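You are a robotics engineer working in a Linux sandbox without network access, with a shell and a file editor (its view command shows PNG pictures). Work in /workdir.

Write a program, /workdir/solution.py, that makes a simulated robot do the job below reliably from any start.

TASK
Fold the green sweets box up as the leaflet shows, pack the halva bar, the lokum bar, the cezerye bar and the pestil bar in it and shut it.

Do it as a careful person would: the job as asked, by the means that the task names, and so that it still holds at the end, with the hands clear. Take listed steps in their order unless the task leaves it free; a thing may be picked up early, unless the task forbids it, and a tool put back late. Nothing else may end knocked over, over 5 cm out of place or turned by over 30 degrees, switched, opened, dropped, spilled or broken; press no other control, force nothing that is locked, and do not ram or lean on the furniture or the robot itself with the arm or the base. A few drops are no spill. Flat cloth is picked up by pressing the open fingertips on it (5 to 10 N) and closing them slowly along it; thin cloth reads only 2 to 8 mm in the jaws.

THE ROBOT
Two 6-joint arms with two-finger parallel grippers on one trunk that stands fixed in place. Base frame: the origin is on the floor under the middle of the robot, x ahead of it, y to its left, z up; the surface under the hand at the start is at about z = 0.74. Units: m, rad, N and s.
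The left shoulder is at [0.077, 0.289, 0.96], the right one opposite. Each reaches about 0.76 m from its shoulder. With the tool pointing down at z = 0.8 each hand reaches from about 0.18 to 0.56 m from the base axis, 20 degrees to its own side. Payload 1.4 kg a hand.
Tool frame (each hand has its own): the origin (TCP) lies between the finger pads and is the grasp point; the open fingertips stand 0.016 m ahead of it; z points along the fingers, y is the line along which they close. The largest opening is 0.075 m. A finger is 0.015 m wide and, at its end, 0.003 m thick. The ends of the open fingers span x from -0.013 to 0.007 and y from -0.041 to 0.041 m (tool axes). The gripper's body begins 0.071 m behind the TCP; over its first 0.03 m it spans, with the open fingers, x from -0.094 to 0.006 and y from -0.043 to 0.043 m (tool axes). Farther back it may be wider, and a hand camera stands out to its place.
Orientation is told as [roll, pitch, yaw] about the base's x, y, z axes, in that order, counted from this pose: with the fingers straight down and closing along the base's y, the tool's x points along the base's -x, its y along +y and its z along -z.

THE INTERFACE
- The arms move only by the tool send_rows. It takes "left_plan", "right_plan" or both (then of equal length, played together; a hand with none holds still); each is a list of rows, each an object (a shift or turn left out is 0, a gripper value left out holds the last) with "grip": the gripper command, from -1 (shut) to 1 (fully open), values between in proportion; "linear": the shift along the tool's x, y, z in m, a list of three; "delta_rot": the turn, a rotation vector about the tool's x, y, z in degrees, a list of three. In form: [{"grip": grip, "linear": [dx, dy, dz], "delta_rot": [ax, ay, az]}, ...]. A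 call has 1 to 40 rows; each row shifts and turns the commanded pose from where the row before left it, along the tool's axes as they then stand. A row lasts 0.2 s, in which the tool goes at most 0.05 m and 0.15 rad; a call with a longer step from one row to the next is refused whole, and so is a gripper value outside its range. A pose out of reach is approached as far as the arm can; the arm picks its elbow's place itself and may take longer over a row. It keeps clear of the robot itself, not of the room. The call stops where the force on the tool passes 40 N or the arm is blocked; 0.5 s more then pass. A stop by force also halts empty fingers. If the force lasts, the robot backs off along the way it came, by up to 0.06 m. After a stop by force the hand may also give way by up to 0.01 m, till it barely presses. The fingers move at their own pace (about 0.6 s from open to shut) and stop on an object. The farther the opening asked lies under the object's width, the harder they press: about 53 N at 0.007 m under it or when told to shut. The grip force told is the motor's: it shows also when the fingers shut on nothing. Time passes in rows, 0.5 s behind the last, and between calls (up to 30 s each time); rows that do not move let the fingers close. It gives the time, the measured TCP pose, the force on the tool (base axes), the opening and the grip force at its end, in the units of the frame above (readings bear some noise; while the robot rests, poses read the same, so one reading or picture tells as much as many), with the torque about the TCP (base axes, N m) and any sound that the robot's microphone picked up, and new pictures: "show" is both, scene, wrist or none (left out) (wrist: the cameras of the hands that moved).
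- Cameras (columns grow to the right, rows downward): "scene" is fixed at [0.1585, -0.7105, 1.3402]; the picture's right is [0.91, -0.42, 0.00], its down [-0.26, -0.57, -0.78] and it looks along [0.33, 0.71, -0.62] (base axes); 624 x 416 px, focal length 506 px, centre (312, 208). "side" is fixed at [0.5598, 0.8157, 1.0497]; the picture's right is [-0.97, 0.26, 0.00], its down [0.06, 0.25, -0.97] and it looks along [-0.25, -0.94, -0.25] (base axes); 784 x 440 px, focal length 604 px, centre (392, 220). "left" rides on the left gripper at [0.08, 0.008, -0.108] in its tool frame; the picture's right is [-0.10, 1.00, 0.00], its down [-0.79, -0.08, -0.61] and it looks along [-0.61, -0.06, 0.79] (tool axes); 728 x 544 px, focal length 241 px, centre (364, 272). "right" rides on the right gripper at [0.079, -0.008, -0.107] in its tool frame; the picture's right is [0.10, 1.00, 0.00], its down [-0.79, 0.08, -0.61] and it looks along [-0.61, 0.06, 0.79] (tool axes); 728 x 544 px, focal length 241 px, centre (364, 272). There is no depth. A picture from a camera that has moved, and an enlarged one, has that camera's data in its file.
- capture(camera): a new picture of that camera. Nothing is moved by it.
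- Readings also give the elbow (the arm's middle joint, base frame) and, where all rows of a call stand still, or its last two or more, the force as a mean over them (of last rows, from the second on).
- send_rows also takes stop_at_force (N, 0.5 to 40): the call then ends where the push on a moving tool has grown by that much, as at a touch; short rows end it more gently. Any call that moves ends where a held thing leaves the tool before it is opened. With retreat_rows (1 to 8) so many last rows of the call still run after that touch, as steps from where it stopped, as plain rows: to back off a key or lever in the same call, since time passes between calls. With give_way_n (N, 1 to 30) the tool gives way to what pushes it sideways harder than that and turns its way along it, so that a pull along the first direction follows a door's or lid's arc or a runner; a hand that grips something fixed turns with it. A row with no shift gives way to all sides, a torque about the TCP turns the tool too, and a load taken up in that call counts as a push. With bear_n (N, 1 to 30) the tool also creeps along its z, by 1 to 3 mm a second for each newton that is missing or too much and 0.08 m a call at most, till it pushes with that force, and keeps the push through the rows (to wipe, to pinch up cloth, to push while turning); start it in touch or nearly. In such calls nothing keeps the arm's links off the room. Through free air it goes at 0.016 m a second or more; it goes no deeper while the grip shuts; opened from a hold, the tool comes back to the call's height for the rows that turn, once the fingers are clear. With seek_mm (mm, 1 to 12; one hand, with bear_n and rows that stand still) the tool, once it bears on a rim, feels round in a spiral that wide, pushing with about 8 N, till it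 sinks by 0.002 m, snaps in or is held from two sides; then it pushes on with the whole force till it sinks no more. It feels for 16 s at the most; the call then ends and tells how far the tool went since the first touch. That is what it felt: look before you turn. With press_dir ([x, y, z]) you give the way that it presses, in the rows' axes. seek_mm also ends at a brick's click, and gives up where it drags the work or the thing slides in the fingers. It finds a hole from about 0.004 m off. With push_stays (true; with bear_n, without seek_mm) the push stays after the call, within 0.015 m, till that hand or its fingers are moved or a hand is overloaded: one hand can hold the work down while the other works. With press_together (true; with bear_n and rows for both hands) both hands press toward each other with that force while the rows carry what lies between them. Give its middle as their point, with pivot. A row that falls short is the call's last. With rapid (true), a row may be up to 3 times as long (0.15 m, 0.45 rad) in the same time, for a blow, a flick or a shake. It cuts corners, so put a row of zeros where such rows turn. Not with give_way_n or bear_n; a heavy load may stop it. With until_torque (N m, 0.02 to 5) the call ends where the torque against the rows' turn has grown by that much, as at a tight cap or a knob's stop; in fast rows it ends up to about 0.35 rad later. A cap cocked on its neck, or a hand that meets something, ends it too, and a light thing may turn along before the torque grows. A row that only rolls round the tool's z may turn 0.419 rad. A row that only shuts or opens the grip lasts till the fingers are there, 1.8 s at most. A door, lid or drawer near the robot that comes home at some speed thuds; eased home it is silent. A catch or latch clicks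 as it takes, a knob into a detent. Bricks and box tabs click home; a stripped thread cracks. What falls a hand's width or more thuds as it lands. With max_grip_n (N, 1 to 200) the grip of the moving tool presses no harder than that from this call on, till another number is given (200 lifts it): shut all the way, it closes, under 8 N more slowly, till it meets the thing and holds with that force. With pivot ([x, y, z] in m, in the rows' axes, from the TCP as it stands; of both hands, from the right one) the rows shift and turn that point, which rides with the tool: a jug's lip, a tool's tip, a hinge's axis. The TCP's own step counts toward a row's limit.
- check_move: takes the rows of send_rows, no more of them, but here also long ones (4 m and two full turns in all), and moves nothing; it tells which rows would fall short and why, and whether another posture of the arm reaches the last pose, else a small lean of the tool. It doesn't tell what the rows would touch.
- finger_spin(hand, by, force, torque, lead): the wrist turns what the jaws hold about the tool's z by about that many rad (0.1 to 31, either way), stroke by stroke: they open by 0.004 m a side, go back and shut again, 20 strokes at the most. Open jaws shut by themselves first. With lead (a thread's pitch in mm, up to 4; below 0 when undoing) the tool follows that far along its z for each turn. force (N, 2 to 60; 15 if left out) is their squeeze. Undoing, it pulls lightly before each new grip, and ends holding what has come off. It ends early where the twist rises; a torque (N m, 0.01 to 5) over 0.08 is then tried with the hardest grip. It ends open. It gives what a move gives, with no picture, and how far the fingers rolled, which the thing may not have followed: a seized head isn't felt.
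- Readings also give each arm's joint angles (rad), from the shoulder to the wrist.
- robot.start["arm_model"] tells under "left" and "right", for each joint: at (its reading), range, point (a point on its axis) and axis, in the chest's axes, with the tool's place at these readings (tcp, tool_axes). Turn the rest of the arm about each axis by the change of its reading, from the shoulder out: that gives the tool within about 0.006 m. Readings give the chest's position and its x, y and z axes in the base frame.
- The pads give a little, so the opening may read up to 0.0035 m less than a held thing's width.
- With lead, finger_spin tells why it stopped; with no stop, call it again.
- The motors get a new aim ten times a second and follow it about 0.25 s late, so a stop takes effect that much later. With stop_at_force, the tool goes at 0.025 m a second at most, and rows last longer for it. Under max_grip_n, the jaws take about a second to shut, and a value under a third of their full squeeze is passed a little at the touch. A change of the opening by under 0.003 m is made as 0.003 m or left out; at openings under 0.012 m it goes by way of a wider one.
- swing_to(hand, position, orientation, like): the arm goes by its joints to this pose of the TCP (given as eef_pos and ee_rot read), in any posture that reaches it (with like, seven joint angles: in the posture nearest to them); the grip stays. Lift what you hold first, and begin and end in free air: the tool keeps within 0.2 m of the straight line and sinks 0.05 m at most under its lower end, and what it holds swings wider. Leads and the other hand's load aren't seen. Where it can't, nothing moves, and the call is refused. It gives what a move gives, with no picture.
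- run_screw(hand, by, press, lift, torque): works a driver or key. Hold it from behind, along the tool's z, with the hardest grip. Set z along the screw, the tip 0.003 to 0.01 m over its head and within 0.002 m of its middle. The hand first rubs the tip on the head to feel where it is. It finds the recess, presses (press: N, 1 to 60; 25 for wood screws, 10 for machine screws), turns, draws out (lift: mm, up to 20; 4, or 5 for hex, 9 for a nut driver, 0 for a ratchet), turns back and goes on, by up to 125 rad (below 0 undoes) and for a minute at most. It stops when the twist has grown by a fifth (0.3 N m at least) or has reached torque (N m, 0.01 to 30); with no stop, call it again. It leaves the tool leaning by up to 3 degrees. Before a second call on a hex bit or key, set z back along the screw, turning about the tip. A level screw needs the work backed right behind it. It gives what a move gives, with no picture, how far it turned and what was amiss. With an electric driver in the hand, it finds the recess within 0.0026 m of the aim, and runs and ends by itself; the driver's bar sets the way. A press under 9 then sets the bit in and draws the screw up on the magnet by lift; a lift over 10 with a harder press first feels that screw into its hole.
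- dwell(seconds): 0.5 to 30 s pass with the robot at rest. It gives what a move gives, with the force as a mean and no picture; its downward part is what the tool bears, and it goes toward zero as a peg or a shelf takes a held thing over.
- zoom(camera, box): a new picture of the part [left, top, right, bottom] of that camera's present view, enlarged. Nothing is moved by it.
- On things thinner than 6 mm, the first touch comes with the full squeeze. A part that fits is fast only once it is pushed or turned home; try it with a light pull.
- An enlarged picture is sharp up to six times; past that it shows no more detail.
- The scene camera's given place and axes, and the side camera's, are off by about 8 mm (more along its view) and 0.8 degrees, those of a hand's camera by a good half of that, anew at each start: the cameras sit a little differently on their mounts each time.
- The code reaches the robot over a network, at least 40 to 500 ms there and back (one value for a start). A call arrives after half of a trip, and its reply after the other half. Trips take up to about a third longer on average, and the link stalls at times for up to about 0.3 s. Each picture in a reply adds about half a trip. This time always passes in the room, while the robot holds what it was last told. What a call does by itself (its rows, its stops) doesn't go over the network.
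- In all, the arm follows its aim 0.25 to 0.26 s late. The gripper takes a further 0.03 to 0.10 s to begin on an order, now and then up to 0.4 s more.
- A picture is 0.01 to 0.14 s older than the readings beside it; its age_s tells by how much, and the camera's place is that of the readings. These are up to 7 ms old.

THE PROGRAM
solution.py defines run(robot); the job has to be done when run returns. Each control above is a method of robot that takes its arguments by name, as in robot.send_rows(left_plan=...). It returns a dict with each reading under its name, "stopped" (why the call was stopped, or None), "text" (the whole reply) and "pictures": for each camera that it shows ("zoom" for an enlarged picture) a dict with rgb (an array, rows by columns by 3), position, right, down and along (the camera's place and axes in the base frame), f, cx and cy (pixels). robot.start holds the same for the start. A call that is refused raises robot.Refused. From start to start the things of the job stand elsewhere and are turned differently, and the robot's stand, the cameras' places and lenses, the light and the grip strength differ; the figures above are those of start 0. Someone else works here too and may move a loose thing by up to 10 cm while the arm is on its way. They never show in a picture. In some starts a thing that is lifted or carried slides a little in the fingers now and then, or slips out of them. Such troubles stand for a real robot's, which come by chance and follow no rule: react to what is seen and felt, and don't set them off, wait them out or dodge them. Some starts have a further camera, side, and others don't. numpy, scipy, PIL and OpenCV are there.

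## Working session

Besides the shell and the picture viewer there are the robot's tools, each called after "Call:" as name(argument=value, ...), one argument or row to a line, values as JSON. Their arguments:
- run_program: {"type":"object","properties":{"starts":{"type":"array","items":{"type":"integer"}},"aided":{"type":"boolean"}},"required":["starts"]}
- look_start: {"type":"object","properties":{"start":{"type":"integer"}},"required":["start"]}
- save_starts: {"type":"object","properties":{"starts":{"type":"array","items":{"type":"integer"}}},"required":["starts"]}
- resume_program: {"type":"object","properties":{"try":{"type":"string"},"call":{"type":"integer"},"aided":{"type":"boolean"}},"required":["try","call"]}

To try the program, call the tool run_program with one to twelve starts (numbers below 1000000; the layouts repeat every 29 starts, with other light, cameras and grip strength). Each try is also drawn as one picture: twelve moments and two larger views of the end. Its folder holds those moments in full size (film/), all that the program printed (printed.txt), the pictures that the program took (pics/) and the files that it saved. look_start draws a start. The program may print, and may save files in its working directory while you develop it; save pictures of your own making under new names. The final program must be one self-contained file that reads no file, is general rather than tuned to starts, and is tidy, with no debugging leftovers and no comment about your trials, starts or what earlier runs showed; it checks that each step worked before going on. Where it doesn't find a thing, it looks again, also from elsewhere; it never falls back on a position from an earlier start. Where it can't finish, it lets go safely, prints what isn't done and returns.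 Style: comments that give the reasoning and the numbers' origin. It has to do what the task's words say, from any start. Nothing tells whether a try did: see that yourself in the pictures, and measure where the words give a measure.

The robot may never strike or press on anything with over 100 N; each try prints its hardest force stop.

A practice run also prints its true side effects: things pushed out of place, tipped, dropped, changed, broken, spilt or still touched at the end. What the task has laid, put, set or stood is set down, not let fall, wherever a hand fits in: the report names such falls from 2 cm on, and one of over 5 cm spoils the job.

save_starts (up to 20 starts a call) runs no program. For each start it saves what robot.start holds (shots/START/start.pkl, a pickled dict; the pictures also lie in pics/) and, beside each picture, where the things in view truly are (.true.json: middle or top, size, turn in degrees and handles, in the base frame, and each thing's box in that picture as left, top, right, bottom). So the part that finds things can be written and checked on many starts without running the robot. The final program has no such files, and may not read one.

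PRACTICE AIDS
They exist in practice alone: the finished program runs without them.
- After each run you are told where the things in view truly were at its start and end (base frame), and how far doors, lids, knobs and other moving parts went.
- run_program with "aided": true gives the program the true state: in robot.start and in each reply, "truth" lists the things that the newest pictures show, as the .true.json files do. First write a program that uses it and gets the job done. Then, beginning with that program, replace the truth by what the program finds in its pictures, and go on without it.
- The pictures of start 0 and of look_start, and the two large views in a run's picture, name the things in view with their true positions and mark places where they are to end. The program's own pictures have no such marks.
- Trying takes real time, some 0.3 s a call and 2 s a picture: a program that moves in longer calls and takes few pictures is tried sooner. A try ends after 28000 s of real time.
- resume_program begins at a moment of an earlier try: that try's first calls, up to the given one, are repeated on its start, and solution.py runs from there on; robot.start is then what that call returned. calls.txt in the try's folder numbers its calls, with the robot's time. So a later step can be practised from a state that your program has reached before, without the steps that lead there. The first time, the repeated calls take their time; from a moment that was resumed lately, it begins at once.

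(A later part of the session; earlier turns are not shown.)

```bash
cd /workdir; ls; ls dev; wc -l dev/*.py; cat dev/mk.sh; cat dev/base.py dev/model.py
```

```text
dev
dev_old1
geo.py
pics
runs
shots
solution.py
start0
base.py
cal20.pkl
core.py
dbg.py
e1.py
e10.py
e11.py
e12.py
e13.py
e14.py
e15.py
e16.py
e17.py
e18.py
e19.py
e2.py
e20.py
e21.py
e3.py
e4.py
e5.py
e6.py
e7.py
e8.py
e9.py
eye.py
fold.py
job.py
kin.py
last.sh
lg.sh
mk.sh
model.py
mont.py
off.py
oldfit.py
outl.py
plan.py
probe.pkl
probe2.pkl
rect.py
t1.py
t10.py
t11.py
t12.py
t2.py
t3.py
t4.py
t5.py
t6.py
t7.py
t8.py
t9.py
x.py
    12 dev/base.py
   277 dev/core.py
    27 dev/dbg.py
    16 dev/e1.py
    30 dev/e10.py
    34 dev/e11.py
    51 dev/e12.py
    31 dev/e13.py
    39 dev/e14.py
    14 dev/e15.py
     8 dev/e16.py
    18 dev/e17.py
    28 dev/e18.py
    18 dev/e19.py
    12 dev/e2.py
    31 dev/e20.py
    10 dev/e21.py
    22 dev/e3.py
    22 dev/e4.py
    14 dev/e5.py
    18 dev/e6.py
    26 dev/e7.py
    38 dev/e8.py
    35 dev/e9.py
    41 dev/eye.py
   218 dev/fold.py
    40 dev/job.py
   111 dev/kin.py
   205 dev/model.py
    14 dev/mont.py
     6 dev/off.py
    52 dev/oldfit.py
    22 dev/outl.py
   198 dev/plan.py
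    24 dev/rect.py
    14 dev/t1.py
    18 dev/t10.py
    15 dev/t11.py
    19 dev/t12.py
    16 dev/t2.py
    12 dev/t3.py
    44 dev/t4.py
    11 dev/t5.py
    28 dev/t6.py
    20 dev/t7.py
    19 dev/t8.py
    24 dev/t9.py
    77 dev/x.py
  2079 total
#!/bin/bash
cd /workdir; cat dev/base.py dev/model.py dev/kin.py dev/core.py dev/plan.py dev/eye.py dev/fold.py dev/job.py dev/dbg.py dev/x.py "$@" > /workdir/solution.py
import numpy as np, cv2, time, pickle
from scipy.spatial.transform import Rotation as Rot
from scipy.sparse.csgraph import dijkstra
R0=np.diag([-1.,1.,-1.])
def rot_of(rpy): return Rot.from_euler('xyz',rpy).as_matrix()@R0
def rpy_of(R): return Rot.from_matrix(R@R0).as_euler('xyz')
def rv(v): return Rot.from_rotvec(v).as_matrix()
def lg(R): return Rot.from_matrix(R).as_rotvec()
def Rz(d): return rv([0,0,np.radians(d)])
def Ry(d): return rv([0,np.radians(d),0])
def Rx(d): return rv([np.radians(d),0,0])
def apply(R, v): return (R @ np.asarray(v)[..., None])[..., 0]
# ---------------------------------------------------------------- the blank
CARD = 0.003
def _mirror(half):
    return half + [(-x, y) for x, y in reversed(half)]
def _panels():
    P = {}
    def add(name, parent, pivot, axis, outline):
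        P[name] = dict(parent=parent, pivot=np.array([*pivot, 0.]) / 1000, axis=np.array([*axis, 0.]),
                       outline=np.array(outline, float) / 1000)
    add('base', None, (0, 0), (1, 0), _mirror([(96.5, -66.6), (96.5, -63.1), (96.5, 63.1), (96.5, 66.6)]))
    add('front', 'base', (0, -66.6), (-1, 0), _mirror([(96.5, -66.6), (98, -73), (98, -111.5), (93.5, -111.5)]))
    add('top', 'front', (0, -111.5), (-1, 0), _mirror([(93.5, -111.5), (93.5, -118.3)]))
    add('inner', 'top', (0, -118.3), (-1, 0), _mirror([(93.5, -118.3), (90, -159.9), (70.7, -159.9), (68, -162.9), (38, -162.9), (35.2, -159.9)]))
    add('back', 'base', (0, 66.6), (1, 0), _mirror([(96.5, 66.6), (96.5, 111.5), (92.5, 111.5)]))
    add('lid', 'back', (0, 111.5), (1, 0), _mirror([(92.5, 111.5), (92.5, 118.4), (92.5, 227.4), (92.5, 234.5), (87.3, 234.5)]))
    add('flap', 'lid', (0, 234.5), (1, 0), _mirror([(87.3, 234.5), (75.5, 271)]))
    for tag, s in (('+', 1), ('-', -1)):
        def side(points):
            return [(s * x, y) for x, y in points]
        add('side' + tag, 'base', (s * 96.5, 0), (0, -s), side([(96.5, -63.1), (100.5, -63.1), (139.2, -63.1), (141.5, -63.1), (141.5, 63.1), (139.2, 63.1), (100.5, 63.1), (96.5, 63.1)]))
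        add('fear' + tag, 'side' + tag, (0, -63.1), (-1, 0), side([(100.5, -63.1), (139.2, -63.1), (139.2, -100.8), (129.2, -120.6), (100.5, -120.6)]))
        add('bear' + tag, 'side' + tag, (0, 63.1), (1, 0), side([(100.5, 63.1), (139.2, 63.1), (139.2, 95.3), (129.7, 114.6), (100.5, 114.6)]))
        add('wing' + tag, 'lid', (s * 91.8, 0), (0, -s), side([(92.5, 118.4), (99.5, 119.6), (106, 123.5), (114.7, 132.8), (121.6, 143), (129.1, 158), (129.1, 213), (92.5, 227.4)]))
    return P
PANELS = _panels()
NAMES = list(PANELS)
HINGES = NAMES[1:]
SLOTS = [np.array([(s * 35, -57.3), (s * 72, -57.3), (s * 72, -62.6), (s * 35, -62.6)]) / 1000 for s in (1, -1)]

def _edges(step=0.005):
    """Sample points on the outlines: panel, place, tangent, outward normal, cut (True) or crease."""
    rows = []
    rings = [(i, PANELS[n]['outline'], 1) for i, n in enumerate(NAMES)] + [(0, s, -1) for s in SLOTS]
    keys = [set() for _ in NAMES]
    for i, ring, _ in rings:
        for a, b in zip(ring, np.roll(ring, -1, 0)):
            keys[i].add(frozenset((tuple(a), tuple(b))))
    for i, ring, sense in rings:
        nxt = np.roll(ring, -1, 0)
        sense *= np.sign(np.sum(ring[:, 0] * nxt[:, 1] - ring[:, 1] * nxt[:, 0]))
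        for a, b in zip(ring, nxt):
            length = np.linalg.norm(b - a)
            if length < 0.0055:
                continue
            t = (b - a) / length
            other = [j for j in range(len(NAMES)) if j != i and frozenset((tuple(a), tuple(b))) in keys[j]]
            n = max(1, int(length / step))
            for u in (np.arange(n) + 0.5) / n:
                rows.append((i, *(a + u * (b - a)), *t, sense * t[1], -sense * t[0], other[0] if other else -1))
    rows = np.array(rows)
    z = np.zeros((len(rows), 1))
    return rows[:, 0].astype(int), np.c_[rows[:, 1:3], z], np.c_[rows[:, 3:5], z], np.c_[rows[:, 5:7], z], rows[:, 7].astype(int)
E_PANEL, E_POINT, E_TAN, E_OUT, E_OTHER = _edges()

def _label_map():
    lab = np.full((1000, 640), -1, np.int16)
    for i, n in enumerate(NAMES):
        cv2.fillPoly(lab, [np.round((PANELS[n]['outline'] + [0.16, 0.2]) * 2000 * 16).astype(np.int32)], i, shift=4)
    for s in SLOTS:
        cv2.fillPoly(lab, [np.round((s + [0.16, 0.2]) * 2000 * 16).astype(np.int32)], -1, shift=4)
    return lab
LABELS = _label_map()

def axis_turn(axis, angle):
    x, y, z = axis
    K = np.array([[0, -z, y], [z, 0, -x], [-y, x, 0]])
    return np.eye(3) + np.sin(angle) * K + (1 - np.cos(angle)) * K @ K

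class Box:
    """Pose of the floor panel (its mid-plane) and the 14 crease angles in degrees."""
    def __init__(self, pos, R, angles=None):
        self.pos, self.R = np.array(pos, float), np.array(R, float)
        self.ang = dict.fromkeys(HINGES, 0.0)
        self.ang.update(angles or {})
    def copy(self, **angles):
        return Box(self.pos, self.R, {**self.ang, **angles})
    def with_(self, angles):
        return Box(self.pos, self.R, {**self.ang, **angles})
    @property
    def yaw(self):
        return np.degrees(np.arctan2(self.R[1, 0], self.R[0, 0]))
    def frames(self):
        Rs, ts = [self.R], [self.pos]
        for n in HINGES:
            p = PANELS[n]
            j = NAMES.index(p['parent'])
            Q = axis_turn(p['axis'], np.radians(self.ang[n]))
            Rs.append(Rs[j] @ Q)
            ts.append(ts[j] + Rs[j] @ (p['pivot'] - Q @ p['pivot']))
        return np.array(Rs), np.array(ts)
    def at(self, x, y, z=0.0, panel='base'):
        """Base-frame place of a point given in mm in the flat blank's axes, riding on a panel."""
        Rs, ts = self.frames()
        i = NAMES.index(panel)
        return ts[i] + Rs[i] @ (np.array([x, y, z]) / 1000)
    def local(self, P):
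        return (np.asarray(P) - self.pos) @ self.R * 1000

def first_hit(frames, eye, rays):
    """For rays from eye: the parameter and the panel of the nearest hit (inf and -1 for none)."""
    best, who = np.full(len(rays), np.inf), np.full(len(rays), -1)
    for i, (R, t) in enumerate(zip(*frames)):
        o, d = (eye - t) @ R, rays @ R
        with np.errstate(divide='ignore', invalid='ignore'):
            s = np.nan_to_num(-o[2] / d[:, 2], nan=-1, posinf=-1, neginf=-1)
        ij = np.clip((o[:2] + s[:, None] * d[:, :2] + [0.16, 0.2]) * 2000 + 0.5, 0, [639, 999]).astype(int)
        hit = (LABELS[ij[:, 1], ij[:, 0]] == i) & (s > 0) & (s < best)
        best[hit], who[hit] = s[hit], i
    return best, who

class View:
    """A picture with its camera; R's columns are the camera's right, down and along."""
    def __init__(self, pic):
        self.rgb = np.asarray(pic['rgb'])
        self.pos = np.array(pic['position'], float)
        self.R = Rot.from_matrix(np.array([pic['right'], pic['down'], pic['along']], float).T).as_matrix()
        self.f, self.c = float(pic['f']), np.array([pic['cx'], pic['cy']], float) - 0.5
        self.size = np.array(self.rgb.shape[1::-1])
        self._feat, self.balls = None, (np.zeros((0, 3)), np.zeros(0))
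    def hidden(self, P):
        """Whether an arm is in the way of each point."""
        c, r = self.balls[0] - self.pos, self.balls[1] + 0.003
        far = np.linalg.norm(c, axis=1) > r + 0.03
        c, r, d = c[far], r[far], np.linalg.norm(P - self.pos, axis=1, keepdims=True)
        along = (P - self.pos) / d @ c.T
        return np.any((along > 0) & (along < d) & (np.sum(c * c, 1) - along ** 2 < r * r), 1)
    def project(self, P):
        q = (np.asarray(P) - self.pos) @ self.R
        return self.c + self.f * q[..., :2] / np.maximum(q[..., 2:], 1e-3), q[..., 2]
    def rays(self, uv):
        uv = np.asarray(uv, float)
        return np.concatenate([(uv - self.c) / self.f, np.ones(uv.shape[:-1] + (1,))], -1) @ self.R.T
    def on_plane(self, uv, z):
        d = self.rays(uv)
        return self.pos + d * ((z - self.pos[2]) / d[..., 2:])
    @property
    def feat(self):
        """Per pixel: greenness (card about 0.25, wood under -0.05, grey 0) and log brightness."""
        if self._feat is None:
            im = cv2.GaussianBlur(self.rgb.astype(np.float32), (0, 0), 0.7)
            r, g, b = im[..., 0], im[..., 1], im[..., 2]
            green = np.minimum(g - r, 2 * (g - b) + 0.15 * g) / (g + r + 12)
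            self._feat = np.dstack([green, np.log(g + 6)])
        return self._feat
    def sample(self, uv):
        uv = uv.astype(np.float32)
        return cv2.remap(self.feat, uv[..., 0], uv[..., 1], cv2.INTER_LINEAR, borderMode=cv2.BORDER_REPLICATE)

def visible_edges(box, view):
    """Outline samples that the view can see, each on the card's face that looks at the camera."""
    Rs, ts = frames = box.frames()
    R, t = Rs[E_PANEL], ts[E_PANEL]
    mid = t + np.einsum('nij,nj->ni', R, E_POINT)
    ray = mid - view.pos
    dist = np.linalg.norm(ray, axis=1)
    facing = -np.einsum('ni,ni->n', R[:, :, 2], ray) / dist
    flat = E_POINT + np.sign(facing)[:, None] * [0, 0, CARD / 2]
    P = t + np.einsum('nij,nj->ni', R, flat)
    uv, depth = view.project(P)
    tan = view.project(P + 0.001 * np.einsum('nij,nj->ni', R, E_TAN))[0] - uv
    out = view.project(P + 0.001 * np.einsum('nij,nj->ni', R, E_OUT))[0] - uv
    normal = np.c_[tan[:, 1], -tan[:, 0]] / (np.linalg.norm(tan, axis=1, keepdims=True) + 1e-9)
    normal *= np.sign(np.sum(normal * out, 1))[:, None]
    ok = (depth > 0.03) & (np.abs(facing) > 0.1) & np.all((uv > 3) & (uv < view.size - 4), 1)
    # A crease counts only where it is a silhouette: its two panels show opposite faces.
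    Ro = Rs[E_OTHER]
    ok &= (E_OTHER < 0) | (np.sign(facing) != np.sign(-np.einsum('ni,ni->n', Ro[:, :, 2], ray)))
    inside = t + np.einsum('nij,nj->ni', R, flat - 0.0015 * E_OUT)
    s, who = first_hit(frames, view.pos, inside - view.pos)
    ok &= ((s > 0.995) | (who == E_PANEL)) & ~view.hidden(P)
    px_per_m = view.f / np.maximum(depth, 0.03)
    behind = first_hit(frames, view.pos, view.rays(uv + normal * (0.0022 * px_per_m)[:, None]))[1]
    # Where the cut side of the card shows, it is a brown line even against green.
    cut_shows = (E_OTHER < 0) * np.maximum(0, -np.einsum('nij,nj,ni->n', R, E_OUT, ray) / dist) * CARD * px_per_m
    k = np.flatnonzero(ok)
    return dict(k=k, flat=flat[k], uv=uv[k], normal=normal[k], scale=px_per_m[k], behind=behind[k], cut=cut_shows[k])

def find_edges(view, e, reach):
    """Along each sample's normal, the nearest clear end of the green face within reach (m)."""
    n = len(e['k'])
    if n == 0:
        return np.zeros(0), np.zeros(0)
    half = np.maximum(reach * e['scale'], 3.0)
    N = int(np.clip(half.max(), 6, 60))
    step = np.maximum(half / N, 0.5)
    s = np.arange(-N - 3, N + 4)[None] * step[:, None]
    uv = e['uv'][:, None] + s[..., None] * e['normal'][:, None]
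    tan = np.c_[-e['normal'][:, 1], e['normal'][:, 0]][:, None] * np.maximum(1, 0.0007 * e['scale'])[:, None, None]
    F = (view.sample(uv) + view.sample(uv + tan) + view.sample(uv - tan)) / 3
    g, lum = F[..., 0], F[..., 1]
    inner, outer = (g[:, 1:-5] + g[:, :-6]) / 2, np.minimum(g[:, 5:-1], g[:, 6:])
    drop = (g[:, 1:-5] + g[:, 2:-4] - g[:, 4:-2] - g[:, 5:-1]) / 2
    shade = np.abs(lum[:, 1:-5] + lum[:, 2:-4] - lum[:, 4:-2] - lum[:, 5:-1]) / 2
    on_green = ((e['behind'] >= 0) & (e['cut'] < 1.0))[:, None]
    score = np.where(on_green, np.maximum(drop, 0.4 * shade * (outer > 0.1)), drop) * (inner > 0.1)
    s = s[:, 3:-3]
    score *= (np.abs(s) <= half[:, None]) & np.all((uv > 0) & (uv < view.size - 1), 2)[:, 3:-3]
    peak = np.zeros_like(score, bool)
    peak[:, 1:-1] = (score[:, 1:-1] >= score[:, :-2]) & (score[:, 1:-1] > score[:, 2:]) & (score[:, 1:-1] > 0.04)
    j = np.clip(np.argmax(peak * np.minimum(score, 0.15) * (1.2 - np.abs(s) / half[:, None]), 1), 1, score.shape[1] - 2)
    i = np.arange(n)
    a, b, c = score[i, j - 1], score[i, j], score[i, j + 1]
    offset = s[i, j] + step * np.clip(0.5 * (a - c) / np.minimum(a - 2 * b + c, -1e-6), -0.5, 0.5)
    return offset, peak[i, j] * np.minimum(1, b / 0.12)
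```

```bash
cd /workdir; cat dev/kin.py dev/core.py
```

```text
# ---------------------------------------------------------------- arm kinematics
JOINTS = [0, 1, 3, 4, 5, 6]
class Chain:
    """The six turning joints of one arm, from robot.start['arm_model']."""
    def __init__(self, start, hand):
        m = start['arm_model'][hand]
        chest = np.array(start['chest position'], float)
        self.q0 = np.array(m['at'])[JOINTS]
        self.lo, self.hi = np.array(m['range'])[JOINTS].T
        self.point = np.array(m['point'])[JOINTS] + chest
        self.axis = np.array(m['axis'])[JOINTS]
        self.axis /= np.linalg.norm(self.axis, axis=1, keepdims=True)
        self.tcp = np.array(m['tcp']) + chest
        self.R = Rot.from_matrix(np.array(m['tool_axes']).T).as_matrix()
        # With all joints at zero the arm stands upright, which gives the link lengths.
        p, R, points, axes = self.links(np.zeros(6))
        wrist = np.array([points[5, 0], points[4, 1], points[4, 2]])
        self.side = np.sign(axes[0, 2])
        self.foot, self.shoulder, self.wrist = points[0], points[1], (wrist - p) @ R
        fore = points[3] - points[2]
        self.lengths = points[2, 2] - points[1, 2], np.hypot(fore[0], fore[2]), wrist[2] - points[3, 2]
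        self.crook = np.arctan2(fore[0], fore[2])
    def links(self, q):
        """The tool's place and axes, and a point on each joint's axis and that axis, for (arrays of) joint angles."""
        R, t, points, axes = np.tile(np.eye(3), q.shape[:-1] + (1, 1)), np.zeros(q.shape[:-1] + (3,)), [], []
        for j, (p, a) in enumerate(zip(self.point, self.axis)):
            points.append(R @ p + t)
            axes.append(R @ a)
            Q = axis_turn(a, (q - self.q0)[..., j, None, None])
            R, t = R @ Q, t + apply(R, p - Q @ p)
        return R @ self.tcp + t, R @ self.R, np.stack(points, -2), np.stack(axes, -2)
    def fk(self, q):
        return self.links(q)[:2]
    def jac(self, q):
        p, R, points, axes = self.links(q)
        return p, R, np.concatenate([np.cross(axes, p[..., None, :] - points), axes], -1).swapaxes(-1, -2)
    def loaded(self, q, push):
        """The command at which the soft joints, standing at q, exert a force and torque."""
        return q + apply(self.jac(q)[2].swapaxes(-1, -2), push) / STIFF
    def ik(self, p, R):
        """Joint angles for (arrays of) poses in closed form, the room to the nearest joint limit or
        to a stretched elbow (rad, below 0: out of reach), and elbow, wrist hinge and wrist."""
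        upper, fore, hand = self.lengths
        wrist = p + R @ self.wrist
        d = wrist - self.foot
        yaw = np.arctan2(d[..., 1], d[..., 0])
        out = np.stack([np.cos(yaw), np.sin(yaw), 0 * yaw], -1)
        across, up = np.cross(UP, out), 0 * out + UP
        def dot(a, b):
            return np.sum(a * b, -1)
        def ray(angle):
            return np.sin(angle)[..., None] * out + np.cos(angle)[..., None] * up
        x, y, z = R[..., 0], R[..., 1], R[..., 2]
        pitch = np.arctan2(dot(z, out), z[..., 2]) % (2 * np.pi)
        q5 = np.arccos(np.clip(self.side * dot(z, across), -1, 1))
        q6 = np.arctan2(-self.side * dot(y, ray(pitch + np.pi / 2)), dot(x, ray(pitch + np.pi / 2)))
        hinge = wrist - hand * ray(pitch)
        shoulder = self.foot * [1, 1, 0] + (self.shoulder[0] - self.foot[0]) * out + self.shoulder[2] * up
        a, b = dot(hinge - shoulder, out), (hinge - shoulder)[..., 2]
        cos = (a * a + b * b - upper ** 2 - fore ** 2) / (2 * upper * fore)
        bend = np.arccos(np.clip(cos, -1, 1))
        q2 = np.arctan2(a, b) - np.arctan2(fore * np.sin(bend), upper + fore * np.cos(bend))
        q3 = bend - self.crook
        q = np.stack([self.side * yaw, q2, q3, pitch - q2 - q3, q5, q6], -1)
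        room = np.minimum(np.minimum(q - self.lo, self.hi - q).min(-1), np.minimum(bend - 0.35, 4 * (0.94 - cos) + 0.1))
        room = np.minimum(room, np.sin(q5) - 0.35)
        return q, room, np.stack([shoulder + upper * ray(q2), hinge, wrist, wrist - 0.07 * ray(pitch + np.pi / 2), shoulder], -2)
UP = np.array([0.0, 0.0, 1.0])
STIFF = np.array([80., 80., 80., 10., 10., 10.])

# ---------------------------------------------------------------- shapes for keeping clear
def _finger_balls():
    """Balls (x, y from the pad, z, radius; mm) that fill one finger, a triangular plate."""
    balls = []
    for z, x0, x1, r in ((14.6, -4, 4.8, 1.4), (11, -7.5, 4.8, 1.7), (6, -11.5, 4.8, 2.2), (0, -16, 4.5, 2.8), (-8, -22, 4.5, 3.6),
                         (-17, -29, 4.5, 4.5), (-28, -38, 4, 6), (-41, -50, 2, 9), (-58, -80, -1, 14)):
        for x in np.linspace(x0, x1, int((x1 - x0) / (1.6 * r + 4)) + 2):
            balls.append((x, r + 0.05 * (16 - z), z, r))
    return balls + [(x, 26, -66, 10) for x in (-84, -60, -36, -14, 2)]
FINGER = np.array(_finger_balls()) / 1000
PALM = np.array([(x, y, -88, 19) for x in (-80, -56, -32, -8) for y in (-30, 0, 30)]
                + [(-44, 0, z, 32) for z in (-110, -135, -160, -185)] + [(-82, 0, -112, 20)]
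                + [(x, 0, -126, 8) for x in (0, 20, 40, 60)] + [(90, 0, -120, 21)]) / 1000

def hand_balls(opening):
    f = FINGER + [0, opening / 2, 0, 0]
    return np.r_[f, f * [1, -1, 1, 1], PALM]

def arm_balls(p, R, joints, opening):
    """Centres (poses x balls x 3) and radii of the hand, the wrist and the forearm."""
    b = hand_balls(opening)
    elbow, hinge, wrist, motor, shoulder = joints.transpose(1, 0, 2)
    arm = np.stack([wrist, (wrist + motor) / 2, motor, (motor + hinge) / 2] + [hinge + u * (elbow - hinge) for u in (0, 0.2, 0.4, 0.6, 0.8, 1)]
                   + [elbow + u * (shoulder - elbow) for u in (0.2, 0.4, 0.6)], 1)
    return np.concatenate([p[:, None] + b[:, :3] @ R.transpose(0, 2, 1), arm], 1), np.r_[b[:, 3], [0.04] * ARM_BALLS]

def block_gap(centres, radii, block):
    """Distance of each ball from a block given by its middle, axes and half sizes."""
    middle, R, half = block
    d = np.abs((centres - middle) @ R) - half
    return np.linalg.norm(np.maximum(d, 0), axis=-1) + np.minimum(d.max(-1), 0) - radii

def ball_gap(a, ra, b, rb):
    """Least distance between two sets of balls, for each pose."""
    d2 = np.sum(a * a, -1)[:, :, None] + np.sum(b * b, -1)[:, None] - 2 * a @ b.transpose(0, 2, 1)
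    return (np.sqrt(np.maximum(d2, 0)) - ra[:, None] - rb).min((1, 2))
def block(middle, half, R=np.eye(3)):
    return np.array(middle, float), R, np.array(half, float)
TRUNK = {'plate': block((0, 0, 0.835), (0.155, 0.45, 0.048)), 'column': block((0, 0, 0.4), (0.137, 0.16, 0.4)), 'post': block((0, 0, 1.2), (0.04, 0.04, 0.35)),
         'left': block((0.07, 0.3, 0.94), (0.06, 0.06, 0.07)), 'right': block((0.07, -0.3, 0.94), (0.06, 0.06, 0.07))}
ARM_BALLS = 13
# ---------------------------------------------------------------- hands
HANDS = ('left', 'right')
TABLE = 0.74
TIP = np.array([0.0, 0.0, 0.016])
PEAK = np.array([0.006, 0.0, 0.0155])
OPEN = 0.075

class Key:
    """One step of a hand, for one variant or an array of them: the true pose, the jaws' opening, the state of the
    box then, and the force and torque that the hand exerts. `loads` lists (force, tool point at which it acts)."""
    def __init__(self, p, R, opening=0.0, box=None, loads=(), ask=None):
        self.p, self.R, self.opening, self.box = p, R, opening, box
        self.ask = opening if ask is None else ask
        self.push = np.zeros(p.shape[:-1] + (6,))
        for force, point in loads:
            self.push[..., :3] += force
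            self.push[..., 3:] += np.cross(apply(R, point), force)
    def one(self):
        self.p, self.R, self.push = self.p[0], self.R[0], self.push[0]
        return self
    def off(self, shift, opening=None, box=None):
        """The same pose, shifted and without load."""
        return Key(self.p + shift, self.R, self.opening if opening is None else opening, box or self.box)

class Hand:
    def __init__(self, start, name):
        self.name, self.chain = name, Chain(start, name)
        self.q = self.chain.q0.copy()
        self.slack = np.zeros(6)      # side of the gear play that each joint rests on, -1 to 1
        self.read(start)
        self.cmd = self.q.copy()      # joint angles of the commanded pose
        self.sense = np.zeros(6)      # side of the friction band that the command is on
        self.band = np.array([[-6, -25, -26, -14, -10, -11], [6, 25, 10, 17, 10, 11]]) / 1000
        self.aim = self.q.copy()      # joint angles wanted at the end of the last move
        self.push = np.zeros(6)       # force and torque about the TCP that it is to exert
        self.opening = OPEN
        self.holds = None             # the panel that it presses on the table
        self.err = np.zeros(24)
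    def read(self, r):
        self.stands_at(np.array(r[self.name + '_eef_pos'], float), rot_of(r[self.name + '_ee_rot']), np.array(r[self.name + '_joint angles'], float)[JOINTS])
        self.force = np.array(r[self.name + '_ft_force'], float)
        self.width = float(r[self.name + '_grip_width'])
    def stands_at(self, p_read, R_read, q):
        """The pose is told more finely than the joint angles, so these are fitted to it."""
        self.p_read, self.R_read = p_read, R_read
        p, R, J = self.chain.jac(q)
        q = q + np.linalg.solve(J.T @ J + 1e-5 * np.eye(6), J.T @ np.r_[p_read - p, lg(R_read @ R.T)])
        self.travel = np.abs(q - self.q)
        self.slack = np.clip(self.slack + (q - self.q) / 0.012, -1, 1)
        self.q = q
    def true(self, q=None, err=None, slack=None):
        q = self.q if q is None else q
        e = self.err if err is None else err
        slack = self.slack if slack is None else slack
        p, R = self.chain.fk(q + e[:6] + e[6:12] * slack)
        return p + e[12:15] + R @ e[18:21], rv(e[15:18]) @ R
    def camera(self, err=None):
        e = self.err if err is None else err
        p, R = self.true(err=e)
        Q = rv(e[21:24])
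        return p + R @ (PEAK + Q @ (self.eye[0] - PEAK)), R @ Q @ self.eye[1]
    def key(self, q=None):
        s = Key(*self.true(q), self.width, ask=self.opening)
        s.push = self.push
        return s
    def tip(self, point=TIP):
        p, R = self.true()
        return p + R @ point
    def solve(self, p, R, slack):
        """Joint readings at which the hand truly has this pose."""
        e = self.err
        shift = e[:6] + e[6:12] * slack
        q, room, _ = self.chain.ik(p - e[12:15] - R @ e[18:21], rv(-e[15:18]) @ R)
        return q - shift, room
    def command(self, q, sense, push):
        lo, hi = self.band
        q = self.chain.loaded(q, push) if np.any(push) else q
        return np.clip(q + (lo + hi) / 2 + sense * (hi - lo) / 2, self.chain.lo + 0.01, self.chain.hi - 0.01)
    def told(self, p, R, push):
        """Roughly the pose that is commanded when the hand truly has this one."""
        return self.chain.fk(self.command(self.solve(p, R, 0)[0], 0, push))
    def learn(self, before):
        """A move against next to no force shows how far each joint trails its command."""
        miss = self.aim - self.q
        for j in np.flatnonzero((np.abs(self.sense) == 1) & (((self.q - before) * self.sense > 0.004) | (miss * self.sense > 0))):
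            self.band[int(self.sense[j] > 0), j] += 0.5 * np.clip(miss[j], -0.012, 0.012)
        middle, half = np.clip(self.band.mean(0), -0.04, 0.04), np.clip((self.band[1] - self.band[0]) / 2, 0.002, 0.05)
        self.band = np.array([middle - half, middle + half])
    def follow(self, poses, pushes):
        """Commands that lead the hand through true poses, each a friction band ahead of the joints."""
        out, slack = [], self.slack.copy()
        if not np.any(self.push):
            self.aim = self.q
        for i, (p, R) in enumerate(poses):
            q, room = self.solve(p, R, slack)
            if room < 0:
                note('out of reach', self.name, np.round(p, 3), round(room, 3))
            slack = np.clip(slack + (q - self.aim) / 0.012, -1, 1)
            self.sense = np.clip(self.sense + (q - self.aim) / 0.002, -1, 1)
            self.aim = q
            self.push = np.array(pushes[i], float)
            out.append(self.command(q, self.sense, self.push))
        return out
    def rows(self, commands):
        out = []
        for q in commands:
            (p0, Ra), (p1, Rb) = self.chain.fk(self.cmd), self.chain.fk(q)
            w = lg(Ra.T @ Rb)
            n = int(max(np.linalg.norm(p1 - p0) / 0.049, np.linalg.norm(w) / 0.148)) + 1
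            for i in range(n):
                out.append({'linear': ((Ra @ rv(w * i / n)).T @ (p1 - p0) / n).tolist(), 'delta_rot': np.degrees(w / n).tolist()})
            self.cmd = q
        return out

def between(a, b, point=TIP, step=0.02, turn=6.0, least=1):
    """Poses from a (left out) to b that move the given tool point along a straight line."""
    (pa, Ra), (pb, Rb) = a, b
    ta, tb, w = pa + Ra @ point, pb + Rb @ point, lg(Rb @ Ra.T)
    n = max(least, int(max(np.linalg.norm(tb - ta) / step, np.degrees(np.linalg.norm(w)) / turn)) + 1)
    out = []
    for u in np.arange(1, n + 1) / n:
        R = rv(u * w) @ Ra
        out.append((ta + u * (tb - ta) - R @ point, R))
    return out

def pose_at(P, R, point=TIP):
    return np.asarray(P, float) - R @ point, R

class World:
    """The robot and one Kalman filter over the box, both arms' errors and the fixed cameras' errors."""
    NB = 4 + len(HINGES)
    def __init__(self, robot):
        self.robot, self.last = robot, robot.start
        self.hands = {h: Hand(robot.start, h) for h in HANDS}
        self.fixed = {c: View(p) for c, p in robot.start['pictures'].items() if c not in HANDS}
        self.cam_err = {c: np.zeros(6) for c in self.fixed}
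        sd = [0.05, 0.05, 0.002, 0.3] + [0.002] * len(HINGES)
        self.slot = {}
        for h, hand in self.hands.items():
            v = View(robot.start['pictures'][h])
            hand.eye = hand.mount = (v.pos - hand.p_read) @ hand.R_read, hand.R_read.T @ v.R
            self.slot[h] = slice(len(sd), len(sd) + 24)
            sd += [0.015, 0.015, 0.02, 0.035, 0.035, 0.035] + [0.004, 0.003, 0.003, 0.008, 0.008, 0.012] + LOCAL_SD + [0.004] * 3 + [0.007] * 3
        for c in self.fixed:
            self.slot[c] = slice(len(sd), len(sd) + 6)
            sd += [0.01] * 3 + [0.012] * 3
        self.P = np.diag(np.square(sd))
        self.box, self.things = None, {}
    def took(self, r):
        self.last = r
        for h, hand in self.hands.items():
            hand.read(r)
            keep = np.exp(-np.linalg.norm(hand.travel) / 0.6)
            k = np.arange(12, 18) + self.slot[h].start
            hand.err[12:18] *= keep
            self.P[k] *= keep
            self.P[:, k] *= keep
            self.P[k, k] += (1 - keep ** 2) * np.square(LOCAL_SD)
        return r
    def play(self, commands, opening=None, rest=2, **options):
        plans = {h: self.hands[h].rows(c) for h, c in commands.items()}
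        for h, w in (opening or {}).items():
            w = np.atleast_1d(w)
            self.hands[h].opening = w[-1]
            plans[h] = plans.get(h) or [{} for _ in w]
            for i, width in enumerate(w):
                plans[h][i * len(plans[h]) // len(w)]['grip'] = float(np.clip(2 * width / OPEN - 1, -1, 1))
        n = max(map(len, plans.values())) + rest
        for i in range(0, n, 40):
            part = {h + '_plan': [dict(row) for row in (p + [{'linear': [0, 0, 0]}] * n)[i:min(n, i + 40)]] for h, p in plans.items()}
            r = self.took(self.robot.send_rows(**part, **options))
            if r['stopped'] or 'out of reach' in r['text']:
                note('STOP', r['stopped'], [l for l in r['text'].split('\n') if 'reach' in l])
                for h in plans:
                    hand = self.hands[h]
                    hand.cmd, hand.aim, hand.push = hand.q.copy(), hand.q.copy(), np.zeros(6)
                return False
        return True
    def shift_state(self, dx):
        b = self.box
        self.box = Box(b.pos + dx[:3], axis_turn((0, 0, 1), dx[3]) @ b.R, {n: b.ang[n] + np.degrees(d) for n, d in zip(HINGES, dx[4:])})
        for h, hand in self.hands.items():
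            hand.err += dx[self.slot[h]]
        for c in self.fixed:
            self.cam_err[c] += dx[self.slot[c]]
    def loosen(self, shift=0.0, turn=0.0, **angles):
        for k, s in ((0, shift), (1, shift), (3, np.radians(turn))):
            self.P[k, k] += s * s
    def unsure(self, name, angle, sd):
        k = 4 + HINGES.index(name)
        self.P[k], self.P[:, k] = 0, 0
        self.P[k, k] = np.radians(sd) ** 2
        self.box.ang[name] = angle
    def place_view(self, camera, pic):
        """The view at its corrected place, and how that place depends on the filter's state."""
        v = View(pic)
        H = np.zeros((6, len(self.P)))
        if camera in self.hands:
            hand = self.hands[camera]
            R = v.R @ hand.mount[1].T
            hand.stands_at(v.pos - R @ hand.mount[0], R, hand.q)
            v.pos, v.R = hand.camera()
            for j in range(24):
                p, R = hand.camera(hand.err + 1e-5 * np.eye(24)[j])
                H[:, self.slot[camera].start + j] = np.r_[p - v.pos, lg(R @ v.R.T)] / 1e-5
            v.noise = [0.0003] * 3 + [0.002] * 3
        else:
            e = self.cam_err[camera]
            v.pos, v.R = self.fixed[camera].pos + e[:3], rv(e[3:]) @ self.fixed[camera].R
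            H[:, self.slot[camera]] = np.eye(6)
            v.noise = [0.0003] * 3 + [0.0002] * 3
        v.H, v.camera = H, camera
        balls = [shape_of(self, h) for h in HANDS]
        v.balls = np.concatenate([b[0][0] for b in balls]), np.concatenate([b[2] for b in balls])
        return v
    def update(self, views, reaches=(0.012, 0.006, 0.003, 0.002, 0.0015)):
        H = np.vstack([np.eye(self.NB, len(self.P))] + [v.H for v in views])
        S = H @ self.P @ H.T + np.diag(np.square([1e-5] * self.NB + sum((v.noise for v in views), [])))
        z, S_after, info = fit(self.box, views, S, reaches)
        K = self.P @ H.T @ np.linalg.inv(S)
        self.shift_state(K @ z)
        self.P -= K @ (S - S_after) @ K.T
        self.P = (self.P + self.P.T) / 2
        return info
LOCAL_SD = [0.0015] * 3 + [0.006] * 3

def fit(box, views, prior, reaches):
    """The step of the box's pose, its creases and each camera's pose that makes the outlines match."""
    nb = World.NB
    x = np.zeros(len(prior))
    stiffness = np.linalg.inv(prior)
    first = [(v.pos.copy(), v.R.copy()) for v in views]
    def place(x):
        for i, (v, (p, R)) in enumerate(zip(views, first)):
            d = x[nb + 6 * i:nb + 6 * i + 6]
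            v.pos, v.R = p + d[:3], rv(d[3:]) @ R
        return Box(box.pos + x[:3], axis_turn((0, 0, 1), x[3]) @ box.R, {n: box.ang[n] + np.degrees(d) for n, d in zip(HINGES, x[4:])})
    for reach in reaches:
        b = place(x)
        Rs, ts = b.frames()
        rs, Js, ws, noises, panels, seen = [], [], [], [], [], []
        for i, v in enumerate(views):
            e = visible_edges(b, v)
            off, w = find_edges(v, e, reach)
            m = w > 0
            k, scale = E_PANEL[e['k'][m]], e['scale'][m]
            P = ts[k] + np.einsum('nij,nj->ni', Rs[k], e['flat'][m])
            q, n = (P - v.pos) @ v.R, e['normal'][m]
            g = np.c_[n, -np.sum(n * q[:, :2], 1) / q[:, 2]] @ v.R.T    # metres across the edge per metre of the point
            J = np.zeros((len(P), len(x)))
            J[:, :3], J[:, 3] = g, np.cross(P - b.pos, g)[:, 2]
            for j, name in enumerate(HINGES):
                R, t = Rs[j + 1], ts[j + 1]
                J[:, 4 + j] = RIDES[j + 1, k] * (np.cross(P - t - R @ PANELS[name]['pivot'], g) @ (R @ PANELS[name]['axis']))
            J[:, nb + 6 * i:nb + 6 * i + 6] = -np.c_[g, np.cross(P - v.pos, g)]
            rs.append(-off[m] / scale), Js.append(J), ws.append(w[m]), noises.append(np.hypot(0.0005, 0.7 / scale))
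            panels.append(k), seen.append(E_PANEL[e['k']])
        r, J, weight, noise, panel, seen = map(np.concatenate, (rs, Js, ws, noises, panels, seen))
        dx = np.zeros(len(x))
        for width in (reach, reach / 2, reach / 4, reach / 4):
            c = np.maximum(width, noise)
            w = 0.5 * weight / (1 + ((r + J @ dx) / c) ** 2) ** 2 / c ** 2
            A = J.T @ (J * w[:, None]) + stiffness
            dx = -np.linalg.solve(A, J.T @ (w * r) + stiffness @ x)
        x += dx
    place(x)
    good = np.abs(r + J @ dx) < 1.5 * noise
    info = {n: (int(np.sum(good & (panel == i))), int(np.sum(seen == i))) for i, n in enumerate(NAMES)}
    info['all'] = int(good.sum()), len(seen)
    return x, np.linalg.inv(A), info

def _rides():
    M = np.eye(len(NAMES))
    for i, n in enumerate(NAMES[1:], 1):
        M[:, i] += M[:, NAMES.index(PANELS[n]['parent'])]
    return M
RIDES = _rides()   # RIDES[a, b] is 1 where panel b moves with crease a
```

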